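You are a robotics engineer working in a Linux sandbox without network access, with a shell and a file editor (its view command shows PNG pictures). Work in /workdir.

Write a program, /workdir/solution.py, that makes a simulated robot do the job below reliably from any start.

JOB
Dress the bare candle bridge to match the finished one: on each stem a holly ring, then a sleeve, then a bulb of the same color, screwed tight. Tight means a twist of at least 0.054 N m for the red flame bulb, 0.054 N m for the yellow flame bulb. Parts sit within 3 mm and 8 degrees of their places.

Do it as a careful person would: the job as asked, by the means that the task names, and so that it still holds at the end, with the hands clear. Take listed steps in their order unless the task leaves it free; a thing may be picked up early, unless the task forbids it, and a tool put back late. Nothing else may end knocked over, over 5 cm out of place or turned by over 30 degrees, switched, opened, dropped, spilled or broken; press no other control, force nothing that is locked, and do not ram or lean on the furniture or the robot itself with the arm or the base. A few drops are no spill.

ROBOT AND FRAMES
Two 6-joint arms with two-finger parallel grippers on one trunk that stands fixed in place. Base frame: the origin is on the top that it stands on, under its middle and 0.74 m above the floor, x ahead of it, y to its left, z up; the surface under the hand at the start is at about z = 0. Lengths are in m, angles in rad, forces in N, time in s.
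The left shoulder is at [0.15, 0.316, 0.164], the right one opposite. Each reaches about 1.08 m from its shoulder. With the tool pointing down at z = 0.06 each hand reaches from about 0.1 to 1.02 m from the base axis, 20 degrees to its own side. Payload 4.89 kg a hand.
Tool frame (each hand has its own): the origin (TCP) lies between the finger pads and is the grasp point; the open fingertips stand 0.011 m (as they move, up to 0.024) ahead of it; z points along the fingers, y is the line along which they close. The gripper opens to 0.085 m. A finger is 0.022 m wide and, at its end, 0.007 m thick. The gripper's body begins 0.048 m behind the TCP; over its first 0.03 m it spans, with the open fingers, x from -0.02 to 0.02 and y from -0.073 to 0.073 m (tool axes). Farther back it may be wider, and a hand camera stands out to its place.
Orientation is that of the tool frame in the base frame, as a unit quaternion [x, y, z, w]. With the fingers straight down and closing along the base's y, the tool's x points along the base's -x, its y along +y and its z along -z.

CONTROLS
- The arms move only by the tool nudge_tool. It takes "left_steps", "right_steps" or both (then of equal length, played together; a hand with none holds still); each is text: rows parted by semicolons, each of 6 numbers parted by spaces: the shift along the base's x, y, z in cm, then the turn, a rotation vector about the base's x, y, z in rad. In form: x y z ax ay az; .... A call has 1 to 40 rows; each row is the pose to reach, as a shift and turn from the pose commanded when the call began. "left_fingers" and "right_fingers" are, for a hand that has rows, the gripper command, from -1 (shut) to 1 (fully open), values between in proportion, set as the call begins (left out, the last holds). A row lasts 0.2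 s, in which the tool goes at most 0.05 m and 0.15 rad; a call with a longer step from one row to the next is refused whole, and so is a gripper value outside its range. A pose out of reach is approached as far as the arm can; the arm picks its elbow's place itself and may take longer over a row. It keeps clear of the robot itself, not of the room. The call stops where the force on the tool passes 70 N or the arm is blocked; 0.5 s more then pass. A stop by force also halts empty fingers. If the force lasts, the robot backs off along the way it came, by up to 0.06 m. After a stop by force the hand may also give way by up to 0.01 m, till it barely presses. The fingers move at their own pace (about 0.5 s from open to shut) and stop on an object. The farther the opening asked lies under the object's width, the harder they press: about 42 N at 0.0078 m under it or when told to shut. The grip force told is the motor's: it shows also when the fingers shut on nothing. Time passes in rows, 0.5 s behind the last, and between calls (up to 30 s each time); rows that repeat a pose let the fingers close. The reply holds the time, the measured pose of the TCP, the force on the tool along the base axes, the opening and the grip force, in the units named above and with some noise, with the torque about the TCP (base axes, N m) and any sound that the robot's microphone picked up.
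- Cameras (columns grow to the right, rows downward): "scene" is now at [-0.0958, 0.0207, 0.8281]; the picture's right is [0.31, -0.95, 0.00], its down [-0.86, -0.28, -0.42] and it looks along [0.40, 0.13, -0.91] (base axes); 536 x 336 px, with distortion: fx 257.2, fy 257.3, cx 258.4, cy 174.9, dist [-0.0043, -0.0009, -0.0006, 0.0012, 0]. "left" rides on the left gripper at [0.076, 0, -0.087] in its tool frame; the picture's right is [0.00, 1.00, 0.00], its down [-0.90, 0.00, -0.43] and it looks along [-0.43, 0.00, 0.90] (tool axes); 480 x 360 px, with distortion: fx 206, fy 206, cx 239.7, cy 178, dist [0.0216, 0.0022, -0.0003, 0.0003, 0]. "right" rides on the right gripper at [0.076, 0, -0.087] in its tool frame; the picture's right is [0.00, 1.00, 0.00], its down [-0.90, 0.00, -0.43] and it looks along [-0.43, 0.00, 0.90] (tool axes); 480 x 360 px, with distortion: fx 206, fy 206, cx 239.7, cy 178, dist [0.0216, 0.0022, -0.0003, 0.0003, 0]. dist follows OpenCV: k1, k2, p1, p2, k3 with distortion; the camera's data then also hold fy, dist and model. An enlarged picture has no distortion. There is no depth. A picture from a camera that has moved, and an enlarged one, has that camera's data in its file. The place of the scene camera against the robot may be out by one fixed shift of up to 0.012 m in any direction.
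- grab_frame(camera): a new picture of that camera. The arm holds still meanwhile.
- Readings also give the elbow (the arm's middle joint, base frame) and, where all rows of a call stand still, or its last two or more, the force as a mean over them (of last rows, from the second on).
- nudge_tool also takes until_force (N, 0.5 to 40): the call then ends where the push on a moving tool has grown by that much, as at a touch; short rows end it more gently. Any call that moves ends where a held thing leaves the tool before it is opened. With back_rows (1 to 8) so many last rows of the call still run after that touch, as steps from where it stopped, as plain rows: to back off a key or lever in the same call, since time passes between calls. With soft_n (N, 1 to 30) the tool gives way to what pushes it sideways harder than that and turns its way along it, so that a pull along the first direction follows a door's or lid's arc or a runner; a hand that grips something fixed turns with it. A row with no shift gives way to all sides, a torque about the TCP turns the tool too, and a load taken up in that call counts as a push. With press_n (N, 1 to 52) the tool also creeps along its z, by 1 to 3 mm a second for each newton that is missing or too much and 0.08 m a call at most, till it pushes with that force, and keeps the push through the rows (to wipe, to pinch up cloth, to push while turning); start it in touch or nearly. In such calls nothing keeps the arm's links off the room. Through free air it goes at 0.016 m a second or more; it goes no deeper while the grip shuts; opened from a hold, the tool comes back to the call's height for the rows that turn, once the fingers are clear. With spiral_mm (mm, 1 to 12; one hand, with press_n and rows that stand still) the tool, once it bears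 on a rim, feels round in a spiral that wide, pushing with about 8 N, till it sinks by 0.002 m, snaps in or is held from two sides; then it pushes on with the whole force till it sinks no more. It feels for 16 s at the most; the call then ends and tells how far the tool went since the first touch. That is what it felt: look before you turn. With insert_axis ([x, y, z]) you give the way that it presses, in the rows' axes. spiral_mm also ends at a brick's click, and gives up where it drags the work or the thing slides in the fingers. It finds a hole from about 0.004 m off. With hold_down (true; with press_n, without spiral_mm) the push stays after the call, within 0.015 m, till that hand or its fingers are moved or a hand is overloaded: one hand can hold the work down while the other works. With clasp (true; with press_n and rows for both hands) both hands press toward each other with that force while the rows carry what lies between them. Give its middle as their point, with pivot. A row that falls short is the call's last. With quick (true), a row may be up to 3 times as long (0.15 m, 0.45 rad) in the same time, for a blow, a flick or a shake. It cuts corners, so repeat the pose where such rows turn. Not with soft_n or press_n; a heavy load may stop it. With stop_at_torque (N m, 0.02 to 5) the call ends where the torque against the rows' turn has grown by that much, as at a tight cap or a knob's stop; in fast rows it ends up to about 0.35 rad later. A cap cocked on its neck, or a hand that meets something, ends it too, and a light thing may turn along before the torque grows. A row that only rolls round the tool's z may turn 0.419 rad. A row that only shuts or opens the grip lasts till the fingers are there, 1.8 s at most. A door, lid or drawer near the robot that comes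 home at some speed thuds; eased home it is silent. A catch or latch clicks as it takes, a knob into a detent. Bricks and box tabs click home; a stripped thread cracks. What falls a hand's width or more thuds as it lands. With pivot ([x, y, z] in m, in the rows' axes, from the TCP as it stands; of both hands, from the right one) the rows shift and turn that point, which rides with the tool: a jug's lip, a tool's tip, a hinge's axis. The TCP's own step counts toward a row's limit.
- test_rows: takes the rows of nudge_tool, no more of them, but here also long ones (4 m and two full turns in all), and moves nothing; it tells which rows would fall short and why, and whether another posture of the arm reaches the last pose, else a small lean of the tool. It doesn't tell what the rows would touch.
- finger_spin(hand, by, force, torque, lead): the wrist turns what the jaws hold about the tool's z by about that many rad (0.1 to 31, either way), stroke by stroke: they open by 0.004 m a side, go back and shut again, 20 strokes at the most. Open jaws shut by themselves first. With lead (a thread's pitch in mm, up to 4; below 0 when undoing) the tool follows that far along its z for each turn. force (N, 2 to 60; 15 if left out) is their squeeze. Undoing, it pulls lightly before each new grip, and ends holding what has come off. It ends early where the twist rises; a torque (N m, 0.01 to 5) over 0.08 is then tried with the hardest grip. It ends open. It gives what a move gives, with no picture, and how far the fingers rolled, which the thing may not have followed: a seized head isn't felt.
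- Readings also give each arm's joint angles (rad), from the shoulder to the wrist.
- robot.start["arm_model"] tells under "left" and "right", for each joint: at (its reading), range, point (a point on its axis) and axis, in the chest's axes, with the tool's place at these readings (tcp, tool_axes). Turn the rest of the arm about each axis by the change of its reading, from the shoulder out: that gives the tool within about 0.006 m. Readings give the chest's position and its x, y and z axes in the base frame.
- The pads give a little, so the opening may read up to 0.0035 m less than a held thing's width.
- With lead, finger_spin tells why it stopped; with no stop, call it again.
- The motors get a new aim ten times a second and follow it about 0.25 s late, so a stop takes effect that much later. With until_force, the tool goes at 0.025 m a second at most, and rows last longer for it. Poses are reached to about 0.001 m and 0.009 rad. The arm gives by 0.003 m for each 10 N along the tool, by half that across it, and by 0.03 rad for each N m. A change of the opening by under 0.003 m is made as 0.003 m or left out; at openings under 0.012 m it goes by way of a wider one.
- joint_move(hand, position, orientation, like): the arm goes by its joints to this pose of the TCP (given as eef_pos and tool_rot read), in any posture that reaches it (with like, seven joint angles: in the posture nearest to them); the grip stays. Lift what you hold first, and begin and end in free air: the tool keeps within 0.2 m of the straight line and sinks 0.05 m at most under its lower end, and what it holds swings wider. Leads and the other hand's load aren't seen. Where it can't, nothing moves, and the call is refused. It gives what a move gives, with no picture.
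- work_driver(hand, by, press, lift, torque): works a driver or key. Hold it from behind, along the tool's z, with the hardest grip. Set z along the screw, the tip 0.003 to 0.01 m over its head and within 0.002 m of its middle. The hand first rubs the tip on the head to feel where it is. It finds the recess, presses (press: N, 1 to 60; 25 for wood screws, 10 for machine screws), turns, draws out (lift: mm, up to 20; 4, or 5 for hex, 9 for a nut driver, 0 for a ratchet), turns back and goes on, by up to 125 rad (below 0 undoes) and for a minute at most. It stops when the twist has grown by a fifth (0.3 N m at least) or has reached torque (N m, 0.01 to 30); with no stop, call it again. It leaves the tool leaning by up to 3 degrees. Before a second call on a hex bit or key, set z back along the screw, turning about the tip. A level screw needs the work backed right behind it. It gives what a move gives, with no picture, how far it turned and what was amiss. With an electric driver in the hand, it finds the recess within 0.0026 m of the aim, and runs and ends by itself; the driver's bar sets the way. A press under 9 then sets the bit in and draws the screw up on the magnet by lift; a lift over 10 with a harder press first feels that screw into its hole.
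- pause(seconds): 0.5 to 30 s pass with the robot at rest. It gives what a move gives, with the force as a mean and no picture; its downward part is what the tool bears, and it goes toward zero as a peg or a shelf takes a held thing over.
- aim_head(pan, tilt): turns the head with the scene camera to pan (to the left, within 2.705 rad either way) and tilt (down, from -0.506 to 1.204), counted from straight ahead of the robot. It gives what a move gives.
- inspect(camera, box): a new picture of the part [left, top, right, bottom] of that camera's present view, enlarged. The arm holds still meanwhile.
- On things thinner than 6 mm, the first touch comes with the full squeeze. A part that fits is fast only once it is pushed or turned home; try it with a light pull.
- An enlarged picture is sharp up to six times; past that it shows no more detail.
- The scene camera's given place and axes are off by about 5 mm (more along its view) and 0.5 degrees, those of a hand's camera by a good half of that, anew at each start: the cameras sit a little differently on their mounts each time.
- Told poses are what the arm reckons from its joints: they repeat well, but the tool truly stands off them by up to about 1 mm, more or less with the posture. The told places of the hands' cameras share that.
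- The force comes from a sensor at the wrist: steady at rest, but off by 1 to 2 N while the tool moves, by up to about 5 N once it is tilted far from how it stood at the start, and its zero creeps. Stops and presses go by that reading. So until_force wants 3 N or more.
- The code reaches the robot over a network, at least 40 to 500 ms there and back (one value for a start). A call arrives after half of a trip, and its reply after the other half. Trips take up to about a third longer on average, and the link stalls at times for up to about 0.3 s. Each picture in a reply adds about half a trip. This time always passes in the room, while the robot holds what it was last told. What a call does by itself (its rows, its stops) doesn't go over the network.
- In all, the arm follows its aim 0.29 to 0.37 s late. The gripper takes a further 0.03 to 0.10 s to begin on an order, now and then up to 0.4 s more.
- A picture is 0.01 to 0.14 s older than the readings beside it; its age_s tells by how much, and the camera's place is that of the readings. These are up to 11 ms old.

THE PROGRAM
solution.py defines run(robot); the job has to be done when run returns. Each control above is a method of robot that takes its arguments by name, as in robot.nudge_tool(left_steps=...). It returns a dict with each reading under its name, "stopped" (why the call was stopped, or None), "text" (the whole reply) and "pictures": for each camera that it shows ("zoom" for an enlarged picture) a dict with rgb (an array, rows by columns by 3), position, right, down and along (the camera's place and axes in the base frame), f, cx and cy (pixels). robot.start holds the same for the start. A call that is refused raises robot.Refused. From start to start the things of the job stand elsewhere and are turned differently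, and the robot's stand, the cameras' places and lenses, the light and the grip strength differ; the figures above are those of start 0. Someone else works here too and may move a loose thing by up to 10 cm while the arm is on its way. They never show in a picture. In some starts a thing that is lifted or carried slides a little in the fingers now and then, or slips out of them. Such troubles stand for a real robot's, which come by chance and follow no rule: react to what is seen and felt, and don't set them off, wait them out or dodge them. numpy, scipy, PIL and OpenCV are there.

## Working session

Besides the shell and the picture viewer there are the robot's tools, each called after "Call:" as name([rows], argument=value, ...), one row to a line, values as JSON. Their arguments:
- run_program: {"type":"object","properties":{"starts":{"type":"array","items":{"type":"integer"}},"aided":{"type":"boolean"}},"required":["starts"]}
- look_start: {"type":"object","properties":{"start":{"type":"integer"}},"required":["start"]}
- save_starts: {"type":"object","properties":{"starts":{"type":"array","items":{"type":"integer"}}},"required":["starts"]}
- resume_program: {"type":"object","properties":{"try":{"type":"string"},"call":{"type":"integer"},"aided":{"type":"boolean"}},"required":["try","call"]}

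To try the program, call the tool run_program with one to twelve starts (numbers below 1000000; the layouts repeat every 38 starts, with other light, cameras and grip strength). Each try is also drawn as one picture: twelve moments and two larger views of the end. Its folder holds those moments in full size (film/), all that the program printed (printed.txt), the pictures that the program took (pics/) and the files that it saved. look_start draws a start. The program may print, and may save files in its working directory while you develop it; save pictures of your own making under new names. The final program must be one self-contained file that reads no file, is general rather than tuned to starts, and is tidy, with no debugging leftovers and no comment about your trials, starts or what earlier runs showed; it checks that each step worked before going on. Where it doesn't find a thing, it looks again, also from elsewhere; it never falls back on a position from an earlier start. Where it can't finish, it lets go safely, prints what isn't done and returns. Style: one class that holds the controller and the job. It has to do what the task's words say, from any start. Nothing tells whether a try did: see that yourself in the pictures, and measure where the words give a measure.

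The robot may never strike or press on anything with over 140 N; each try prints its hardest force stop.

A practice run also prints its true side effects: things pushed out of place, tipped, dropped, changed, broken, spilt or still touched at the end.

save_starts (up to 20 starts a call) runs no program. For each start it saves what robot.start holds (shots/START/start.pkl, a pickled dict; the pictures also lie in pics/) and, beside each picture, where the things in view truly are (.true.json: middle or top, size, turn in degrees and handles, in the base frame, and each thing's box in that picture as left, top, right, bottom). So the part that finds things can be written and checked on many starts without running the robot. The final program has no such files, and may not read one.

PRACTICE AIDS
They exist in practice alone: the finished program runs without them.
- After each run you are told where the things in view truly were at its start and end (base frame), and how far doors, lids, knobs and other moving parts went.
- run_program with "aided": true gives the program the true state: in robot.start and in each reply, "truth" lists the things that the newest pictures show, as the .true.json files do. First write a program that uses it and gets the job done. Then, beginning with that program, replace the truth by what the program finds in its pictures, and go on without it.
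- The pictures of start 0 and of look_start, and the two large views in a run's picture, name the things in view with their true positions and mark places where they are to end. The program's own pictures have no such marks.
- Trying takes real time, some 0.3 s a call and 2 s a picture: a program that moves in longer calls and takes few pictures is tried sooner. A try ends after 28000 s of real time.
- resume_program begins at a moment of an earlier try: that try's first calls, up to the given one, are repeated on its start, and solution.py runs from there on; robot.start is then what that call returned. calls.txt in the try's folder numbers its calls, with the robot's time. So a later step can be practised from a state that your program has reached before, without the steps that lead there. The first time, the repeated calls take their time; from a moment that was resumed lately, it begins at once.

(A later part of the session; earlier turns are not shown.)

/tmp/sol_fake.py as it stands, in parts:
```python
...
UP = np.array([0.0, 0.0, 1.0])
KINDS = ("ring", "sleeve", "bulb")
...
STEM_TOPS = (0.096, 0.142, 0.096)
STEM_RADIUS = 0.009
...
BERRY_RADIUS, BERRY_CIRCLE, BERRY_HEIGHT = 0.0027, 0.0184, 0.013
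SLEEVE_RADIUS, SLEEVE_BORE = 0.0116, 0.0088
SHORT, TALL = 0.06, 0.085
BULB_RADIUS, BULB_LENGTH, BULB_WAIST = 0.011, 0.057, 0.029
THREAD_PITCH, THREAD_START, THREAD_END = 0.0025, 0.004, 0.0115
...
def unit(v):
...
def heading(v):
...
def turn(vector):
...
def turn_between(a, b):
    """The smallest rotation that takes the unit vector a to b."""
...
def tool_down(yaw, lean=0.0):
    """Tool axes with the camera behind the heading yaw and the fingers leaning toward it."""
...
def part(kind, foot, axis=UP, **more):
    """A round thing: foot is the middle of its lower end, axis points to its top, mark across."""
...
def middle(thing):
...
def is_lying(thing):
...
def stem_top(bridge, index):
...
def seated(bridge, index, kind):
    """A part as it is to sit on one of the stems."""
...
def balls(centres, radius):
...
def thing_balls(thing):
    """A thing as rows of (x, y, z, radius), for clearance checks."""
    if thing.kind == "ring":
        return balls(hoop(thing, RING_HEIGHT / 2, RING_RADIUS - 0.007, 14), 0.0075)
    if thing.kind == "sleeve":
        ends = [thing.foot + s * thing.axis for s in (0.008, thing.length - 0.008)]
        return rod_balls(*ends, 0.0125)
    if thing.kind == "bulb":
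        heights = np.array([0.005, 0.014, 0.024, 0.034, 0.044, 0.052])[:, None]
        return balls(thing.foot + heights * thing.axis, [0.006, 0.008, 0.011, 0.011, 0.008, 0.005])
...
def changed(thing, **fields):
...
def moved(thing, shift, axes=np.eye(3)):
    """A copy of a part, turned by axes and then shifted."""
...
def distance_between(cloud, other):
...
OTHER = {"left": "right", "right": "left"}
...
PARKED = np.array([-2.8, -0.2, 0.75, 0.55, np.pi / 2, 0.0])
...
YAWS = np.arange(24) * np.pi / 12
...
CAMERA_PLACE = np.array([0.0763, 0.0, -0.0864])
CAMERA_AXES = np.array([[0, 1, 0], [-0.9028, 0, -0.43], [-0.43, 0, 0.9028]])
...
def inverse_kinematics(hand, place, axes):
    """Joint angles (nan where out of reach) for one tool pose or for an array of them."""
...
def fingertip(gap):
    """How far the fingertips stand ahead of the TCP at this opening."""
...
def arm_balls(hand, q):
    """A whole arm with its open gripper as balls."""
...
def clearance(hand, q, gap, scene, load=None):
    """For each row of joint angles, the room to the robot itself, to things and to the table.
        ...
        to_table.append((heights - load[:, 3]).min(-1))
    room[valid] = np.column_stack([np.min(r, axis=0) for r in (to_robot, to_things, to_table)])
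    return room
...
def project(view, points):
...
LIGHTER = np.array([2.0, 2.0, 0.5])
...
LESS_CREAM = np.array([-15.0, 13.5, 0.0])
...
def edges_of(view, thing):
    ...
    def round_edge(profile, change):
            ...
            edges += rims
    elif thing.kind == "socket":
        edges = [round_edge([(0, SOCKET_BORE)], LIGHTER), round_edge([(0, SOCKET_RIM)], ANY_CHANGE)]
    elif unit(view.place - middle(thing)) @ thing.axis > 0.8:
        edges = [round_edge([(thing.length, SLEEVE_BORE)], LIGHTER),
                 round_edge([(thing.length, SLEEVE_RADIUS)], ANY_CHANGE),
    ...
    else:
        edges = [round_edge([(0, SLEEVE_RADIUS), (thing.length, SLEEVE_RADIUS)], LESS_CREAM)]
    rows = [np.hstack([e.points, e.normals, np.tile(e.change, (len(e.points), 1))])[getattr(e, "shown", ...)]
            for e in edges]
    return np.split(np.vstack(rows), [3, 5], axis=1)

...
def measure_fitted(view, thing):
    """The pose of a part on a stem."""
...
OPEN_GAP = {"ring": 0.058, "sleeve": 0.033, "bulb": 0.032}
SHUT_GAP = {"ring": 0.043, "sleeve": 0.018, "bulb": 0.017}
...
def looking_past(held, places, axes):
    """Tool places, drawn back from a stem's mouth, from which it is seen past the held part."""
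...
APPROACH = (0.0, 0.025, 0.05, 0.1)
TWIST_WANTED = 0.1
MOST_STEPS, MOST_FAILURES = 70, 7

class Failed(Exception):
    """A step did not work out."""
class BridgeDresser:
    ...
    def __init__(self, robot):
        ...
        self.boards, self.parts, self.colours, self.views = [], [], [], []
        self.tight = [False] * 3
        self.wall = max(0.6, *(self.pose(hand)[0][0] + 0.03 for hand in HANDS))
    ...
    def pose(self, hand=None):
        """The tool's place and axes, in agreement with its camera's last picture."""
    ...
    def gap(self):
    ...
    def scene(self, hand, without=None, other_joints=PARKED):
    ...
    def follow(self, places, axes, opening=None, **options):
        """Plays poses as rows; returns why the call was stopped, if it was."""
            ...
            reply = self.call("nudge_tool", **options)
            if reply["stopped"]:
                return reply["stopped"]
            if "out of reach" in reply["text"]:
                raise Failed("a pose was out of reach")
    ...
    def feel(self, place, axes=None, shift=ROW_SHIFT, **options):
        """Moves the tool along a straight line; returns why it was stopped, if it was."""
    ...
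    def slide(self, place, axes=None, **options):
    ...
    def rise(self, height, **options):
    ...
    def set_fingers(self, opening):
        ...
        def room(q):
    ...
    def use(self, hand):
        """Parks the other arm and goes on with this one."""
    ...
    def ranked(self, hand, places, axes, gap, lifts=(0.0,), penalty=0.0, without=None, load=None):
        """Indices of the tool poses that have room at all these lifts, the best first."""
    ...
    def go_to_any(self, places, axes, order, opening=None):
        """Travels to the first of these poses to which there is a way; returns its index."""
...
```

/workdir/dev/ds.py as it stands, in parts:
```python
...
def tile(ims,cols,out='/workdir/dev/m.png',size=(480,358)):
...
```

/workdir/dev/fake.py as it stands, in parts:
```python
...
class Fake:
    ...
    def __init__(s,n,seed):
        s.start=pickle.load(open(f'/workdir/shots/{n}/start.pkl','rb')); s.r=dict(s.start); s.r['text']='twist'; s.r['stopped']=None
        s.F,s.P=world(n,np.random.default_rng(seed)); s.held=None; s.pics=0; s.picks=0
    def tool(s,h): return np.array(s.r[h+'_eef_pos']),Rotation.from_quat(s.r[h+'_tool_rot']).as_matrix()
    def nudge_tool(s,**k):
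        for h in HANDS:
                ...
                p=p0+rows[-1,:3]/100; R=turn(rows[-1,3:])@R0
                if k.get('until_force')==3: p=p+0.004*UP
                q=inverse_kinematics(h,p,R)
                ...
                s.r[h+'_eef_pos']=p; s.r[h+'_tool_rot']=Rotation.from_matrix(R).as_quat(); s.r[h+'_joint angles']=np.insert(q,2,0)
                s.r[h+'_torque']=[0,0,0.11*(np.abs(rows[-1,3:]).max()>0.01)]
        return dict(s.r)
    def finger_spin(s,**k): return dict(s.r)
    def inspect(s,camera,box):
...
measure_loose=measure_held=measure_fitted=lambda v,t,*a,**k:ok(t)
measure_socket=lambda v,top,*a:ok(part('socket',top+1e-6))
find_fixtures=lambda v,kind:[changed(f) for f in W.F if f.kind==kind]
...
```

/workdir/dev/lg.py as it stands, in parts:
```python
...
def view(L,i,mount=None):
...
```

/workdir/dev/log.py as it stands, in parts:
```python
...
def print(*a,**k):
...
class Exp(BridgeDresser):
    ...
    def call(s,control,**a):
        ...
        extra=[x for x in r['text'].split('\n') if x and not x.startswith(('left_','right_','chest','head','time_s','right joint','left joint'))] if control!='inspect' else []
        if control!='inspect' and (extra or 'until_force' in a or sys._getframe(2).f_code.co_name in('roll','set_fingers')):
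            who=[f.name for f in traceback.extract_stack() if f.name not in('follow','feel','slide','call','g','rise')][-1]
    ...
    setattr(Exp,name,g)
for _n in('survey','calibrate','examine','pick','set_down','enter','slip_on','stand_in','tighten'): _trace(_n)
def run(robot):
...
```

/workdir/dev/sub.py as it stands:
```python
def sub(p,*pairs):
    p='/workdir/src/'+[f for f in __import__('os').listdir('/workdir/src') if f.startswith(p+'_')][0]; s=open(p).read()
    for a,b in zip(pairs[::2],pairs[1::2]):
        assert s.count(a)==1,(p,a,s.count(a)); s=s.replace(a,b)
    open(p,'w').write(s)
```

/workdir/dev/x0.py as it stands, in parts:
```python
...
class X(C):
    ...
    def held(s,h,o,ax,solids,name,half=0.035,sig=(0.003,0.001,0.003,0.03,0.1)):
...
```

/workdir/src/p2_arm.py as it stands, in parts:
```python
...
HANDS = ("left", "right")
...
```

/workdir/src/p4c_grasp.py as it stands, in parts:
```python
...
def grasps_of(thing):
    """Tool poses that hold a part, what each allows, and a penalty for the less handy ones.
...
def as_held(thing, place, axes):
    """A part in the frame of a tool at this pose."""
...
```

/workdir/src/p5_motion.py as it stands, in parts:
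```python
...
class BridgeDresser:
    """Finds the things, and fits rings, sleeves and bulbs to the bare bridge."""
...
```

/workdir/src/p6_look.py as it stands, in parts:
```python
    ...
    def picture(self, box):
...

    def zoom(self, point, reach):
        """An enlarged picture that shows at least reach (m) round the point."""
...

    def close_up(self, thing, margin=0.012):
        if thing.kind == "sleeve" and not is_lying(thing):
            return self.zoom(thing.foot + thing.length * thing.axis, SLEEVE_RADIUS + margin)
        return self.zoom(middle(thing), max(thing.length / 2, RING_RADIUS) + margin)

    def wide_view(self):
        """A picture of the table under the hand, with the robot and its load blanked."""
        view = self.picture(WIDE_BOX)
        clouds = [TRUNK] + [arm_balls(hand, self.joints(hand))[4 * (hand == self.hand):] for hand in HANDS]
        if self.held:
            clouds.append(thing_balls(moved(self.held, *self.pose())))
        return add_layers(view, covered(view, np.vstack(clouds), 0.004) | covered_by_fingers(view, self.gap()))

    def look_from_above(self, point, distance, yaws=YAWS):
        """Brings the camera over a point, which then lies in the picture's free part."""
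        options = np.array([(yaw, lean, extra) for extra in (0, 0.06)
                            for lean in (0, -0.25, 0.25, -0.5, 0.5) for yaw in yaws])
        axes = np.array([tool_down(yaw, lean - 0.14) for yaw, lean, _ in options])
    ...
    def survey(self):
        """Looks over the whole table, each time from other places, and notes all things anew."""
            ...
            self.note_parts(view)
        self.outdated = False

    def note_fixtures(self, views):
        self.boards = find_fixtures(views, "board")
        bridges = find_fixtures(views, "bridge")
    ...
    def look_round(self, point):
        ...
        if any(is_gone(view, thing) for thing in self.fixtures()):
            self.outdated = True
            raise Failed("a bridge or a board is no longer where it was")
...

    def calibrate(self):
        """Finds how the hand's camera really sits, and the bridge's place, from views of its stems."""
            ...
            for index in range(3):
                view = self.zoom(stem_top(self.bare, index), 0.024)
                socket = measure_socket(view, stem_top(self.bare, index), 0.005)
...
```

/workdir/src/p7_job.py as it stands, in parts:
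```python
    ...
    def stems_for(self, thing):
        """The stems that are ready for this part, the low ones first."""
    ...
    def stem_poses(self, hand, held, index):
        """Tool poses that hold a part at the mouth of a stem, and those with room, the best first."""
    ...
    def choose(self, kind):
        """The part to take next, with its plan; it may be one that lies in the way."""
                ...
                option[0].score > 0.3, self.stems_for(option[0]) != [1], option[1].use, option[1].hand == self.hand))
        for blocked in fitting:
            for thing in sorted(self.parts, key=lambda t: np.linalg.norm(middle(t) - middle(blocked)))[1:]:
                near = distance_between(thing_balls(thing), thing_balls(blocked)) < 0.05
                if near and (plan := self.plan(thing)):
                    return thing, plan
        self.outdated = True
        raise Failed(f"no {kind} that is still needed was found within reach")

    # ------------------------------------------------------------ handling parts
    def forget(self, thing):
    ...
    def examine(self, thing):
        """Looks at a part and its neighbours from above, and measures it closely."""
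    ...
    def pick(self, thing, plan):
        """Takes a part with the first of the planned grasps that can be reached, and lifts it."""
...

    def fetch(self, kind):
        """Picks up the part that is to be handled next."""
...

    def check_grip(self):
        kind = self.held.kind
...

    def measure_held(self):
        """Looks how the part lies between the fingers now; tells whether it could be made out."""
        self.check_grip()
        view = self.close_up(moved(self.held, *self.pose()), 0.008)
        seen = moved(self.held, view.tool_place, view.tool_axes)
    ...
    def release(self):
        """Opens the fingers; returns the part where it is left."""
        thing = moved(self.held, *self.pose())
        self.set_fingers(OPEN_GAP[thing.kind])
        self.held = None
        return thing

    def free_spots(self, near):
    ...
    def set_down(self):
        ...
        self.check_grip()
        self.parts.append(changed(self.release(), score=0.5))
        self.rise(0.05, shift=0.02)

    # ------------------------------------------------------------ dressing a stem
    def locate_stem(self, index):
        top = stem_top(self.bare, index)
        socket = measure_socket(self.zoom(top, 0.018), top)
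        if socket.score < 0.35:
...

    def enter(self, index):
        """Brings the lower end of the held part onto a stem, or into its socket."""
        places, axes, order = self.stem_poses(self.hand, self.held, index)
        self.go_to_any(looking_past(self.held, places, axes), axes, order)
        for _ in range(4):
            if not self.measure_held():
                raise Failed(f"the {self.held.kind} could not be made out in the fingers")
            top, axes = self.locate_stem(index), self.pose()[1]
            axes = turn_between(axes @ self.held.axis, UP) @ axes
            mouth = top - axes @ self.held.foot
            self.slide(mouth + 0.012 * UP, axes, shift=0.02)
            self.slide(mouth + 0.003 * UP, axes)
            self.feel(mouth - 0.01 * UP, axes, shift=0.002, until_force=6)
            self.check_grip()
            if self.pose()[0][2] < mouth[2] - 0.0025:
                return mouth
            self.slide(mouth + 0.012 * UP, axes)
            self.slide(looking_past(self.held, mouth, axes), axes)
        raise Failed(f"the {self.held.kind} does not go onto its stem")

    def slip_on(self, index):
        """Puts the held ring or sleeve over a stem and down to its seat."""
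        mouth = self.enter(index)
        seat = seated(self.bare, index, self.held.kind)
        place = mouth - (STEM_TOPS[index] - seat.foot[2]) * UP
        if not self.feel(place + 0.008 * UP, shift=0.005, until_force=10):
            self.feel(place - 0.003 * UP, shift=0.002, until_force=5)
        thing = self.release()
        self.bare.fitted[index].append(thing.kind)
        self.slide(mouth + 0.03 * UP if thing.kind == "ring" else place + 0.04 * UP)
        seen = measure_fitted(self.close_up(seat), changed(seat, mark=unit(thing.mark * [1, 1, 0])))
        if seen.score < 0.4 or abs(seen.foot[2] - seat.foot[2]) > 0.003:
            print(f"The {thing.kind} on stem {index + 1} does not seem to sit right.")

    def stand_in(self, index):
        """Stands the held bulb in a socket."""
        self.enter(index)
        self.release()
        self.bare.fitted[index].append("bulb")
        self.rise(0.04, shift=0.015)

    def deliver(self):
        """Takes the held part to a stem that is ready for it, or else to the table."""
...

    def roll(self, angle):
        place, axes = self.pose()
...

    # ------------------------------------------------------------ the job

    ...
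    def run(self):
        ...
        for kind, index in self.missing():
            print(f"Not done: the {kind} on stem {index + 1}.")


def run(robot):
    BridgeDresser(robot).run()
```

```bash
cd /workdir; python3 - <<'E'
exec(open('/workdir/dev/sub.py').read())
sub('p1','SLEEVE_RADIUS, SLEEVE_BORE = 0.0116, 0.0088','SLEEVE_RADIUS, SLEEVE_BORE = 0.0117, 0.0089')
sub('p4b','''    elif unit(view.place - middle(thing)) @ thing.axis > 0.8:
''','''    elif unit(view.place - middle(thing)) @ thing.axis > (0.97 if thing.gripped else 0.8):
''','''(thing.length, SLEEVE_RADIUS)], LESS_CREAM)]
''','''(thing.length, SLEEVE_RADIUS)], LESS_CREAM)]
        if thing.gripped:
            edges.append(round_edge([(thing.length, SLEEVE_BORE)], LIGHTER))
''')
sub('p5','''            if reply["stopped"]:
                return reply["stopped"]
''','''            if self.held and opening is None and (
                    self.gap() < SHUT_GAP[self.held.kind] + 0.0012 or "left the tool" in reply["text"]):
                kind, self.held, self.outdated = self.held.kind, None, True
                raise Failed(f"the {kind} has slipped out of the fingers")
            if reply["stopped"]:
                return reply["stopped"]
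''','self.tight = [False] * 3','self.tight, self.screwed = [False] * 3, [0.0] * 3',
'TWIST_WANTED = 0.1\n','TWIST_NEEDED, TWIST_WANTED = 0.054, 0.115\n')
s=open('/workdir/src/p6_look.py').read()
a=s.index('    def zoom('); b=s.index('    def wide_view(')
s=s[:a]+'''    def close_up(self, thing, margin=0.012):
        """An enlarged picture of a part and this much round it."""
        place, axes = self.pose()
        wide = self.robot.start["pictures"][self.hand]
        camera = Rec(place=place + axes @ CAMERA_PLACE, axes=CAMERA_AXES @ axes.T,
                     f=wide["f"], centre=np.array([wide["cx"], wide["cy"]]))
        cloud, size = thing_balls(thing), np.array(wide["rgb"].shape[1::-1])
        pixels = project(camera, cloud[:, :3])
        reach = camera.f * (cloud[:, 3:] + margin) / ((cloud[:, :3] - camera.place) @ camera.axes[2:].T)
        low, high = (pixels - reach).min(0), (pixels + reach).max(0)
        half = np.clip(((high - low) / size).max(), 1 / 6, 1) * size / 2
        centre = np.clip((low + high) / 2, half, size - half)
        return self.picture([*(centre - half), *(centre + half)])

'''+s[b:]
s=s.replace('''distance, yaws=YAWS):''','''distance, yaws=YAWS, leans=(0, -0.25, 0.25, -0.5, 0.5)):''').replace('''for extra in (0, 0.06)
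                            for lean in (0, -0.25, 0.25, -0.5, 0.5) for yaw in yaws])''','''for extra in (0, 0.06) for lean in leans for yaw in yaws])''')
s=s.replace('self.zoom(stem_top(self.bare, index), 0.024)','self.close_up(part("socket", stem_top(self.bare, index)), 0.015)')
s=s.replace('''        self.outdated = False
''','''        self.outdated = False
        if self.mount[self.hand].any() and not self.held:
            self.check_stems()
''')
s=s.replace('''    def calibrate(self):''','''    def check_stems(self):
        """Notes the parts that have come to sit on their stems unseen."""
        across = self.bare.yaw + np.add.outer([-np.pi / 2, np.pi / 2], [0, -0.4, 0.4]).ravel()
        self.look_from_above(stem_top(self.bare, 1), 0.22, across, (0.5, -0.5))
        for index, kinds in enumerate(self.bare.fitted):
            for kind in KINDS[len(kinds):][:1]:
                seat = seated(self.bare, index, kind)
                if measure_fitted(self.close_up(seat), seat).score > 0.5:
                    kinds.append(kind)

    def calibrate(self):''')
open('/workdir/src/p6_look.py','w').write(s)
sub('p1','''    if thing.kind == "ring":
        return balls(''','''    if thing.kind == "socket":
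        return balls(thing.foot, STEM_RADIUS)
    if thing.kind == "ring":
        return balls(''')
s=open('/workdir/src/p7_job.py').read()
def cut(s,a,b,new):
    i=s.index(a); j=s.index(b,i); return s[:i]+new+s[j:]
s=cut(s,'    def check_grip(','    def measure_held(','')
s=s.replace('        self.check_grip()\n','').replace('    self.check_grip()\n','').replace('        \n','')
s=s.replace('self.zoom(top, 0.018)','self.close_up(part("socket", top), 0.009)')
s=cut(s,'        for blocked in fitting:','        self.outdated = True','''        for blocked in fitting:
            for thing in sorted(self.parts, key=lambda t: np.linalg.norm(middle(t) - middle(blocked)))[1:]:
                near = distance_between(thing_balls(thing), thing_balls(blocked)) < 0.05
                if near and (plan := self.plan(thing)):
                    return thing, plan
            if is_lying(blocked):
                return blocked, Rec(hand="left" if blocked.foot[1] > 0 else "right")
''')
s=cut(s,'    def fetch(','    def measure_held(','''    def roll_aside(self, thing):
        """Rolls a lying part toward its freer side, in short strokes of the shut fingertips."""
        others = self.scene(self.hand, without=thing).things
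        way = max((side * unit(np.cross(UP, thing.axis)) for side in (1, -1)),
                  key=lambda way: distance_between(thing_balls(moved(thing, 0.02 * way)), others))
        crown = middle(thing) + 0.002 * way + (BULB_RADIUS + fingertip(0)) * UP
        places, axes = np.array([crown] * 2), np.array([tool_down(heading(side * way)) for side in (1, -1)])
        order = self.ranked(self.hand, places + 0.008 * UP, axes, 0.0, APPROACH, without=thing)
        i = self.go_to_any(places + 0.03 * UP, axes, order, 0.0)
        for stroke in range(3):
            place = crown + 0.007 * stroke * way
            self.slide(place + 0.007 * UP, axes[i], shift=0.015)
            if not self.feel(place - 0.004 * UP, axes[i], shift=0.002, until_force=3):
                break
            self.slide(self.pose()[0] + 0.014 * way - 0.0007 * UP, axes[i], shift=0.003)
            self.rise(0.008, shift=0.004)
            self.forget(thing)
            thing = moved(thing, 0.007 * way)
            self.parts.append(thing)

    def fetch(self, kind):
        """Picks up the part that is to be handled next, or makes room for the fingers."""
        thing, plan = self.choose(kind)
        self.use(plan.hand)
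        thing = self.examine(thing)
        plan = self.plan(thing)
        if plan:
            self.use(plan.hand)
            self.pick(thing, plan)
        elif is_lying(thing):
            self.roll_aside(thing)
        else:
            raise Failed(f"there is no room to take the {thing.kind}")

''')
s=cut(s,'    def enter(','    def deliver(','''    def enter(self, index):
        """Brings the lower end of the held part onto a stem, or down to the thread of its socket."""
        kind = self.held.kind
        places, axes, order = self.stem_poses(self.hand, self.held, index)
        self.go_to_any(looking_past(self.held, places, axes), axes, order)
        for _ in range(4):
            if not self.measure_held():
                raise Failed(f"the {kind} could not be made out in the fingers")
            top, axes = self.locate_stem(index), self.pose()[1]
            axes = turn_between(axes @ self.held.axis, UP) @ axes
            mouth = top - axes @ self.held.foot
            self.slide(mouth + 0.012 * UP, axes, shift=0.02)
            touched = self.feel(mouth + 0.003 * UP, axes, shift=0.004, until_force=8) or self.feel(
                mouth - 0.011 * UP, axes, shift=0.002, until_force=6)
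            depth = mouth[2] - self.pose()[0][2]
            if (touched and 0.0035 < depth < 0.009) if kind == "bulb" else depth > 0.006:
                return mouth
            self.slide(mouth + 0.012 * UP, axes)
            self.slide(looking_past(self.held, mouth, axes), axes)
        raise Failed(f"the {kind} does not go onto its stem")

    def slip_on(self, index):
        """Puts the held ring or sleeve over a stem and down to its seat."""
        mouth, kind = self.enter(index), self.held.kind
        seat = seated(self.bare, index, kind)
        place = mouth - (STEM_TOPS[index] - seat.foot[2]) * UP
        for _ in range(3):
            if not self.feel(place + 0.008 * UP, shift=0.005, until_force=10):
                self.feel(place - 0.003 * UP, shift=0.002, until_force=5)
            self.release()
            self.slide(mouth + 0.03 * UP if kind == "ring" else place + 0.04 * UP)
            seen = measure_fitted(self.close_up(seat), seat)
            short = seen.foot[2] - seat.foot[2]
            if seen.score < 0.4:
                break
            if short < 0.0025:
                self.bare.fitted[index].append(kind)
                return
            self.slide(place + short * UP, shift=0.01, until_force=8)
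            self.set_fingers(SHUT_GAP[kind])
        self.release()
        self.outdated = True
        raise Failed(f"the {kind} was not seen on its seat")

    def stand_in(self, index):
        """Stands the held bulb in a socket."""
        self.enter(index)
        self.release()
        self.bare.fitted[index].append("bulb")
        self.screwed[index] = 0.0
        self.rise(0.04, shift=0.015)

''')
s=s.replace('''        """Opens the fingers; returns the part where it is left."""
        thing = moved(self.held, *self.pose())
        self.set_fingers(OPEN_GAP[thing.kind])
        self.held = None
        return thing
''','''        self.held = None
        self.set_fingers(self.gap() + 0.01)
''').replace('''        self.parts.append(changed(self.release(), score=0.5))
''','''        self.parts.append(changed(moved(self.held, *self.pose()), score=0.5))
        self.release()
''').replace('''        self.release()
        self.outdated = True
        raise Failed(f"the {kind} was not seen''','''        self.set_fingers(OPEN_GAP[kind])
        self.outdated = True
        raise Failed(f"the {kind} was not seen''')
s=cut(s,'    def roll(self','    # ------------------------------------------------------------ the job','''    def twist_after(self, angle):
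        """Rolls the tool by this angle, and reads the torque about the upright."""
        place, axes = self.pose()
        self.follow(np.array([place] * 3), np.array([axes @ turn(angle * UP)] * 3))
        return self.reading[f"{self.hand}_torque"][2]

    def try_twist(self):
        """Turns the bulb on in small steps with a firm grip; returns the twist that it then holds."""
        slack, twists = self.twist_after(0), []
        self.set_fingers(SHUT_GAP["bulb"])
        while len(twists) < 12 and max(twists, default=0) < TWIST_WANTED:
            twists.append(self.twist_after(0.03) - slack)
        self.set_fingers(OPEN_GAP["bulb"])
        return np.mean(twists[-2:])

    def spin(self, index, angle):
        """Turns the bulb in or out along its thread; tells whether the twist ended that."""
        reply = self.call("finger_spin", hand=self.hand, by=angle, torque=0.07 if angle > 0 else 0.3,
                          lead=np.copysign(1000 * THREAD_PITCH, angle))
        self.screwed[index] += np.copysign(reply["fingers rolled"], angle)
        return "twist" in reply["text"]

    def tighten(self, index):
        """Takes a bulb that stands in its socket from above and screws it tight."""
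        whole = 2 * np.pi * (THREAD_END - THREAD_START) / THREAD_PITCH
        depth = np.interp(self.screwed[index], [0, whole], [THREAD_START, THREAD_END])
        bulb = part("bulb", stem_top(self.bare, index) - depth * UP)
        axes = np.array([tool_down(yaw) for yaw in YAWS])
        places = np.tile(bulb.foot + 0.042 * UP, (len(YAWS), 1))
        for hand in (self.hand, OTHER[self.hand]):
            roll = np.nan_to_num(inverse_kinematics(hand, places, axes)[:, 5])
            order = self.ranked(hand, places, axes, OPEN_GAP["bulb"], (0.0, 0.02, 0.06), np.abs(roll))
            if order:
                break
        self.use(hand)
        i = self.go_to_any(places + 0.06 * UP, axes, order, OPEN_GAP["bulb"])
        seen = measure_fitted(self.close_up(bulb), bulb)
        if seen.score < 0.35 or seen.axis[2] < np.cos(0.2):
            self.bare.fitted[index].pop()
            self.outdated = True
            raise Failed("the bulb does not stand in its socket")
        self.slide(places[i], axes[i], shift=0.015, until_force=8)
        for _ in range(6):
            left = 1.3 * whole - self.screwed[index]
            if left < 1:
                break
            if self.spin(index, min(10.0, left)) and (twist := self.try_twist()) > 1.3 * TWIST_NEEDED:
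                if self.screwed[index] > 0.6 * whole:
                    self.tight[index] = True
                    print(f"The bulb on stem {index + 1} is tight at {twist:.2f} N m.")
                    return
                self.spin(index, -self.screwed[index])
                self.feel(places[i] - 0.002 * UP, shift=0.002, until_force=5)
                self.set_fingers(OPEN_GAP["bulb"])
        self.screwed[index] = whole
        raise Failed("the bulb did not get tight")

''')
s=s.replace('''            print(f"Not done: the {kind} on stem {index + 1}.")
''','''            print(f"Not done: the {kind} on stem {index + 1}.")
        for index in np.nonzero(np.logical_not(self.tight))[0]:
            print(f"Not done: screwing tight the bulb on stem {index + 1}.")
''')
open('/workdir/src/p7_job.py','w').write(s)
s=open('/workdir/dev/log.py').read()
s=s.replace("'stand_in','tighten')","'stand_in','tighten','roll_aside','check_stems')").replace("in('roll','set_fingers')","in('twist_after','set_fingers')")
open('/workdir/dev/log.py','w').write(s)
s=open('/workdir/dev/fake.py').read()
s=s.replace("def finger_spin(s,**k): return dict(s.r)","def finger_spin(s,**k): return {**s.r,'fingers rolled':18.5}").replace("=[0,0,0.11*","=[0,0,0.12*")
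s=s.replace("if k.get('until_force')==3: p=p+0.004*UP","s.r['stopped']=None\n                if k.get('until_force')==3: p=p+0.004*UP; s.r['stopped']='t'\n                if k.get('until_force')==6 and s.held and s.held.kind=='bulb' and p[2]>0.09: p=p+0.005*UP; s.r['stopped']='t'\n                if s.r[h+'_finger_gap']<0.001 and abs(p[2]-p0[2]+0.0007)<1e-4: s.P=[moved(t,(p-p0)*[.5,.5,0]) if np.linalg.norm(middle(t)-p0)<0.04 else t for t in s.P]")
s=s.replace("measure_socket=lambda","BridgeDresser.check_stems=lambda s:None\nmeasure_socket=lambda")
open('/workdir/dev/fake.py','w').write(s)
E
grep -n "rolled" -r runs/021_start4/calls.txt | head -3; grep -rn "rolled" dev/*.py | head -5; sed -n '/def measure_held/,/def free_spots/p' src/p7_job.py; sh dev/mk.sh; cp solution.py /tmp/sol_fake.py; timeout 300 python3 dev/fake.py 2 23 32 35 2>&1 | grep -v "is tight" | uniq -c
```

```text
dev/e9.py:25:        if 'rolled: 6.0' not in r['text']: break
dev/fake.py:58:    def finger_spin(s,**k): return {**s.r,'fingers rolled':18.5}
    def measure_held(self):
        """Looks how the part lies between the fingers now; tells whether it could be made out."""
        view = self.close_up(moved(self.held, *self.pose()), 0.008)
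        seen = moved(self.held, view.tool_place, view.tool_axes)
        for _ in range(3):
            guess, seen = seen, measure_held(view, seen)
            if np.linalg.norm(seen.foot - guess.foot) < 0.0015:
                break
        if seen.score > 0.35:
            self.held = as_held(seen, view.tool_place, view.tool_axes)
        return seen.score > 0.35

    def release(self):
        self.held = None
        self.set_fingers(self.gap() + 0.01)

    def free_spots(self, near):
      1 == 2 cpu 6 robot 559 pics 104 picks 10
      8 Trying again: no sleeve that is still needed was found within reach.
      1 Not done: the sleeve on stem 3.
      1 Not done: the bulb on stem 1.
      1 Not done: the bulb on stem 2.
      1 Not done: the bulb on stem 3.
      1 Not done: screwing tight the bulb on stem 1.
      1 Not done: screwing tight the bulb on stem 2.
      1 Not done: screwing tight the bulb on stem 3.
      1 == 23 cpu 8 robot 734 pics 144 picks 6
      8 Trying again: the right arm does not get there.
      1 Not done: the bulb on stem 3.
      1 Not done: screwing tight the bulb on stem 3.
      1 == 32 cpu 6 robot 464 pics 106 picks 8
      8 Trying again: the right arm does not get there.
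      1 Not done: the bulb on stem 3.
      1 Not done: screwing tight the bulb on stem 3.
      1 == 35 cpu 6 robot 488 pics 111 picks 9
```

```bash
cd /workdir; cat > dev/t27.py <<'E'
import sys
exec(open('dev/fake.py').read().split('for a in sys.argv')[0])
np.set_printoptions(precision=3,suppress=True,linewidth=200)
for n in map(int,sys.argv[1:]):
    W=Fake(n%38,n); d=BridgeDresser(W); d.survey()
    print('==',n,'bare',d.bare.foot,round(d.bare.yaw,2),'fin',d.finished.foot,[(b.foot[:2],round(b.yaw,2)) for b in d.boards],len(d.parts),len(W.P))
    for p in W.P:
        if not any(np.linalg.norm(p.foot-q.foot)<1e-6 for q in d.parts): print('  unseen',p.kind,middle(p),p.axis)
    for k,kind in enumerate(KINDS):
        d.bare.fitted=[list(KINDS[:k]) for i in range(3)]; d.parts=[p for p in d.parts if p.kind in KINDS[k:]]
        for p in d.parts:
            if p.kind==kind:
                pl=d.plan(p)
                if not pl or pl.use<2:
                    g=grasps_of(p); h=as_held(p,g.places[0],g.axes[0])
                    print('  ',kind,p.colour,p.length,middle(p),p.axis,pl and (pl.use,pl.hand),'room',round(distance_between(thing_balls(p),d.scene('left',p).things),3),[[len(d.stem_poses(hand,h,i)[2]) for i in d.stems_for(p)] for hand in HANDS])
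E
python3 dev/t27.py 15 23 32 35; grep -v "is tight" /tmp/fake.txt | grep -v Bulb | uniq -c | sed -n 10,30p
```

```text
== 15 bare [ 0.23  -0.024  0.   ] -0.03 fin [0.51 0.02 0.  ] [(array([0.28, 0.28]), np.float64(-1.57)), (array([ 0.21, -0.24]), np.float64(-1.57))] 9 9
   bulb red 0.057 [ 0.1   -0.18   0.011] [ 0.136 -0.991  0.   ] (0, 'right') room 0.069 [[8, 12], [8, 12]]
== 23 bare [0.232 0.032 0.   ] -1.54 fin [0.51 0.02 0.  ] [] 9 9
   sleeve None 0.06 [0.094 0.001 0.03 ] [0. 0. 1.] None room 0.072 [[10, 14], [13, 12]]
   sleeve None 0.085 [0.32  0.289 0.011] [ 0.145 -0.989  0.   ] (1, 'right') room 0.081 [[16], [17]]
== 32 bare [0.329 0.154 0.   ] -1.61 fin [0.61 0.12 0.  ] [(array([0.38, 0.38]), np.float64(-1.57)), (array([ 0.31, -0.14]), np.float64(-1.57))] 9 9
   bulb red 0.057 [ 0.148 -0.284  0.011] [-0.862  0.508  0.   ] None room 0.131 [[10, 16], [6, 12]]
== 35 bare [0.301 0.033 0.   ] -1.52 fin [0.61 0.02 0.  ] [(array([0.431, 0.279]), np.float64(-1.52)), (array([ 0.31, -0.24]), np.float64(-1.57))] 9 9
   sleeve None 0.085 [0.408 0.148 0.012] [-0.714  0.7    0.   ] (1, 'right') room 0.023 [[18], [19]]
   bulb red 0.057 [ 0.223 -0.414  0.011] [-0.807  0.59   0.   ] None room 0.1 [[12, 14], [11, 12]]
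      1 == 8 cpu 6 robot 483 pics 100 picks 9
      1 == 9 cpu 7 robot 528 pics 110 picks 11
      1 == 10 cpu 8 robot 495 pics 100 picks 9
      1 == 11 cpu 6 robot 481 pics 100 picks 9
      8 Trying again: no bulb that is still needed was found within reach.
      1 Not done: the bulb on stem 2.
      1 == 12 cpu 8 robot 632 pics 162 picks 8
      1 == 13 cpu 5 robot 489 pics 100 picks 9
      1 == 14 cpu 5 robot 483 pics 100 picks 9
      1 Not done: the ring on stem 1.
      1 Not done: the sleeve on stem 1.
      1 Not done: the sleeve on stem 2.
      1 Not done: the sleeve on stem 3.
      1 Not done: the bulb on stem 1.
      1 Not done: the bulb on stem 2.
      1 Not done: the bulb on stem 3.
      1 == 15 cpu 345 robot 1038 pics 208 picks 34
      1 == 16 cpu 7 robot 520 pics 105 picks 10
      1 == 17 cpu 6 robot 487 pics 100 picks 9
      1 == 18 cpu 6 robot 488 pics 105 picks 10
      1 == 19 cpu 6 robot 482 pics 100 picks 9
```

```bash
cd /workdir; cat > dev/t28.py <<'E'
import sys
src=open('/tmp/sol_fake.py').read().replace("    room[valid] = np.column_stack","    DBG[:]=[np.array(to_robot).T,valid]\n    room[valid] = np.column_stack")
DBG=[]; exec(src)
np.set_printoptions(precision=2,suppress=True,linewidth=200)
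def show(t,idx):
    g=grasps_of(t)
    for hand in HANDS:
        sc=Rec(things=balls([0,0,0.],0.01),other_arm=arm_balls(OTHER[hand],PARKED),wall=0.74)
        for i in idx:
            q=inverse_kinematics(hand,g.places[i],g.axes[i]); DBG[:]=[]; c=clearance(hand,q[None],0.033,sc)
            print(hand,i,q,(DBG[0][0]*1000).round().astype(int) if DBG else '')
show(part('sleeve',[0.094,0.001,0],length=0.06),[10,12,14,34,36,38,30,42])
for c,a in (([0.148,-0.284,0.011],[-0.862,0.508,0]),([0.223,-0.414,0.011],[-0.807,0.59,0])):
    print(); show(part('bulb',np.array(c)-0.0285*np.array(a),np.array(a)),[0,1,3,5,6,7,9,11])
E
python3 dev/t28.py; grep -A14 "== 12 " dev/lay.txt | grep "bulb \|bridge"
```

```text
left 10 [ 1.48  0.3   2.55  3.3   2.12 -2.32] [ 80  32 327  20 -14 -23 616 600 241]
left 12 [ 1.55  0.27  2.33  2.62  2.27 -1.6 ] [140  32 279  20 -68 -26 623 615 336]
left 14 [ 1.51  0.33  2.09  2.05  2.19 -0.99] [196  32 214  20 -55 -23 616 597 417]
left 34 [ 1.2   0.08  2.37  2.52  1.63 -2.46] [129  32 283  20  31 -16 559 521 303]
left 36 [ 1.22  0.09  2.33  2.46  1.66 -1.92] [138  32 275  20  28 -10 554 521 316]
left 38 [ 1.22  0.11  2.29  2.39  1.67 -1.39] [148  32 267  20  30 -16 559 518 330]
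left 30 [1.14 0.06 2.4  2.54 1.53 2.71] [122  32 291  20  44 -16 579 509 291]
left 42 [ 1.19  0.12  2.25  2.28  1.61 -0.38] [159  32 260  20  44 -16 579 502 346]
right 10 [ 1.51  0.33  2.08  2.05  2.19 -0.99] [197  32 212  20 -56 -23 616 597 419]
right 12 [ 1.55  0.28  2.32  2.62  2.27 -1.6 ] [141  32 277  20 -68 -26 623 615 338]
right 14 [ 1.48  0.3   2.54  3.29  2.13 -2.32] [ 81  32 326  20 -16 -23 616 600 243]
right 34 [ 1.23  0.11  2.29  2.38  1.67 -1.39] [149  32 265  20  29 -16 559 517 332]
right 36 [ 1.22  0.1   2.33  2.46  1.66 -1.92] [140  32 273  20  28 -10 554 521 319]
right 38 [ 1.21  0.08  2.36  2.52  1.63 -2.46] [131  32 281  20  30 -16 559 520 305]
right 30 [ 1.19  0.13  2.25  2.28  1.61 -0.38] [161  32 258  20  43 -16 579 502 348]
right 42 [1.14 0.06 2.39 2.54 1.53 2.71] [123  32 289  20  44 -16 579 509 293]

left 0 [1.36 0.67 1.68 2.63 1.86 0.79] [252  32  26  -6  58  58 564 511 553]
left 1 [1.41 0.69 1.74 2.8  1.98 0.79] [252  32  35  -4  38  58 570 535 534]
left 3 [1.28 0.68 1.53 2.29 1.64 0.75] [251  32  15  -6  59  58 545 457 599]
left 5 [1.16 0.86 1.14 1.62 1.31 0.58] [246  32  34  -4  54  58 480 352 699]
left 6 [ 1.17  0.83  1.18  1.69  1.34 -2.54] [246  32  31  -4  53  58 459 362 690]
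left 7 [ 1.14  0.91  1.04  1.49  1.27 -2.6 ] [246  32  41  -2  56  58 449 333 717]
left 9 [ 1.23  0.72  1.41  2.06  1.51 -2.44] [248  32  17  -6  56  58 487 420 634]
left 11 [ 1.38  0.67  1.7   2.68  1.9  -2.35] [252  32  29  -5  54  58 544 519 547]
right 0 [ 0.77 -0.66  2.96  2.4   1.96  1.28] 
right 1 [ 1.01 -0.38  2.94  2.57  2.12  1.54] 
right 3 [ 0.19 -1.18  2.92  1.81  1.64  0.72] 
right 5 [-0.33 -0.72  2.81  1.65  1.48  0.19] [-24 -87 527  20 124  58 480 442  79]
right 6 [-0.31 -0.8   2.82  1.64  1.48 -2.94] 
right 7 [-0.35 -0.57  2.79  1.68  1.48 -2.99] 
right 9 [-0.1  -1.17  2.88  1.62  1.53 -2.72] 
right 11 [ 0.86 -0.56  2.95  2.48  2.01 -1.77] 

left 0 [1.29 0.92 1.2  2.44 1.81 0.62] [253  32 -34 -34  10  58 483 439 680]
left 1 [1.32 0.92 1.29 2.65 1.91 0.61] [257  32 -44 -40   3  58 491 462 655]
left 3 [1.24 0.99 0.95 2.02 1.63 0.6 ] [248  32   0 -12  19  58 466 387 738]
left 5 [1.15  nan  nan  nan 1.35 0.48] 
left 6 [ 1.16   nan   nan   nan  1.37 -2.65] 
left 7 [ 1.14   nan   nan   nan  1.31 -2.7 ] 
left 9 [ 1.2   1.09  0.71  1.71  1.52 -2.57] [246  32  19   2  27  58 417 350 780]
left 11 [ 1.3   0.91  1.23  2.51  1.85 -2.52] [255  32 -38 -36   7  58 470 447 672]
right 0 [nan nan nan nan nan nan] 
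right 1 [nan nan nan nan nan nan] 
right 3 [-1.05 -1.61  2.9   1.38  1.53 -0.42] 
right 5 [-0.77 -0.35  2.7   1.9   1.63 -0.13] [ 30 -22 477  20 177  58 408 374 153]
right 6 [-0.78 -0.41  2.72  1.92  1.63  3.  ] 
right 7 [-0.76 -0.23  2.64  1.87  1.64  3.03] 
right 9 [-0.87 -0.92  2.87  1.85  1.59  2.91] 
right 11 [nan nan nan nan nan nan] 
    bare candle bridge [0.315, 0.014, 0.071] [0.25, 0.072, 0.142] -84.0 0 [0.0, 0.142] 
    bulb holder [0.31, -0.24, 0.01] [0.16, 0.05, 0.02] -90.0 0 [0.0, 0.02] 
    finished candle bridge [0.61, 0.02, 0.093] [0.25, 0.072, 0.186] -90.0 0 [0.0, 0.186] 
    red flame bulb [0.192, -0.23, 0.011] [0.022, 0.022, 0.057] 47.0 90 [0.0, 0.022] 
    red flame bulb [0.5, -0.128, 0.011] [0.022, 0.022, 0.057] 75.0 90 [-0.003, 0.024] 
    yellow flame bulb [0.175, -0.366, 0.011] [0.022, 0.022, 0.057] -73.0 90 [0.0, 0.022] 
```

```bash
cd /workdir; sed -i '/^show(part/,$d' dev/t28.py; cat >> dev/t28.py <<'E'
show(part('sleeve',[0.094,0.001,0],length=0.06),[0,2,4,22,24,26])
E
python3 dev/t28.py; grep -A14 "== 23 " dev/lay.txt | grep "sleeve"; python3 - <<'E'
import re,numpy as np
rows=[]
for l in open('/workdir/dev/lay.txt'):
    if l.startswith('=='): n=int(l.split()[1]); continue
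    m=re.match(r'\s+(.*?) \[(.*?)\]',l); c=np.array(eval(m[2]))
    if 'ring' in m[1] or 'sleeve' in m[1] or 'flame' in m[1]:
        d=np.hypot(c[0]-0.06,abs(c[1])-0.42); r=np.hypot(*c[:2])
        if d<0.2 or r<0.125 or c[0]>0.56: rows.append((n,m[1].split()[-1],c[:2].tolist(),round(d,3),round(r,3)))
for r in rows: print(*r,end=' | ')
E
```

```text
left 0 [0.85 0.22 2.19 1.9  1.07 0.71] [174  32 295  20  91  16 517 390 370]
left 2 [0.74 0.09 2.45 2.3  0.91 1.18] [104  32 340  20  84   8 517 435 280]
left 4 [0.73 0.08 2.7  2.95 0.89 1.84] [ 24  32 368  20  72  -4 546 497 190]
left 22 [0.98 0.34 1.98 1.67 1.28 0.36] [215  32 238  20  83   7 517 386 441]
left 24 [1.11 0.08 2.31 2.35 1.48 1.11] [143  32 277  20  58 -15 577 490 322]
left 26 [1.1  0.07 2.35 2.42 1.47 1.63] [133  32 285  20  56 -12 579 494 308]
right 0 [0.85 0.22 2.19 1.9  1.07 0.71] [175  32 293  20  91  16 517 390 372]
right 2 [0.98 0.34 1.97 1.67 1.28 0.36] [216  32 236  20  84   8 517 385 443]
right 4 [1.13 0.42 1.84 1.56 1.52 0.07] [233  32 157  20  72  -4 546 421 487]
right 22 [0.75 0.09 2.45 2.3  0.91 1.19] [106  32 338  20  83   7 517 435 282]
right 24 [1.11 0.09 2.31 2.35 1.48 1.11] [144  32 275  20  58 -15 577 489 324]
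right 26 [1.13 0.11 2.27 2.3  1.51 0.61] [154  32 268  20  56 -12 579 489 337]
    short candle sleeve [0.094, 0.001, 0.03] [0.024, 0.024, 0.06] -109.0 0 [0.0, 0.06] 
    short candle sleeve [0.321, 0.431, 0.03] [0.024, 0.024, 0.06] -128.0 0 [0.0, 0.06] 
    tall candle sleeve [0.32, 0.289, 0.011] [0.024, 0.024, 0.085] -121.0 90 [-0.005, 0.028] 
0 ring [0.084, 0.076] 0.345 0.113 | 0 ring [0.183, 0.35] 0.142 0.395 | 0 sleeve [0.139, 0.284] 0.157 0.316 | 1 bulb [0.096, -0.235] 0.188 0.254 | 3 ring [0.128, 0.233] 0.199 0.266 | 4 ring [0.191, 0.36] 0.144 0.408 | 4 sleeve [0.105, 0.032] 0.391 0.11 | 4 sleeve [0.582, 0.146] 0.59 0.6 | 5 bulb [0.194, -0.297] 0.182 0.355 | 7 bulb [0.149, -0.3] 0.149 0.335 | 8 ring [0.241, 0.386] 0.184 0.455 | 9 ring [0.107, -0.041] 0.382 0.115 | 10 bulb [0.063, -0.225] 0.195 0.234 | 10 bulb [0.178, -0.301] 0.168 0.35 | 11 bulb [0.193, -0.29] 0.186 0.348 | 12 ring [0.215, 0.315] 0.187 0.381 | 12 bulb [0.175, -0.366] 0.127 0.406 | 14 sleeve [0.095, -0.031] 0.391 0.1 | 15 ring [0.238, 0.41] 0.178 0.474 | 16 bulb [0.231, -0.351] 0.184 0.42 | 17 bulb [0.205, -0.288] 0.196 0.354 | 18 sleeve [0.105, 0.006] 0.416 0.105 | 19 ring [0.132, 0.269] 0.167 0.3 | 20 ring [0.008, 0.098] 0.326 0.098 | 21 bulb [0.149, -0.291] 0.157 0.327 | 21 sleeve [0.569, 0.127] 0.587 0.583 | 23 ring [0.028, 0.251] 0.172 0.253 | 23 bulb [0.202, -0.37] 0.151 0.422 | 23 sleeve [0.094, 0.001] 0.42 0.094 | 24 ring [0.107, 0.026] 0.397 0.11 | 24 sleeve [0.023, 0.249] 0.175 0.25 | 25 ring [0.108, 0.034] 0.389 0.113 | 26 bulb [0.124, -0.007] 0.418 0.124 | 26 sleeve [0.191, 0.358] 0.145 0.406 | 28 sleeve [0.199, 0.313] 0.175 0.371 | 29 ring [0.091, -0.054] 0.367 0.106 | 31 ring [0.158, 0.278] 0.173 0.32 | 32 bulb [0.148, -0.284] 0.162 0.32 | 32 sleeve [0.2, 0.432] 0.141 0.476 | 34 ring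 [0.098, 0.23] 0.194 0.25 | 35 bulb [0.223, -0.414] 0.163 0.47 | 37 bulb [0.195, -0.33] 0.162 0.383 | 
```

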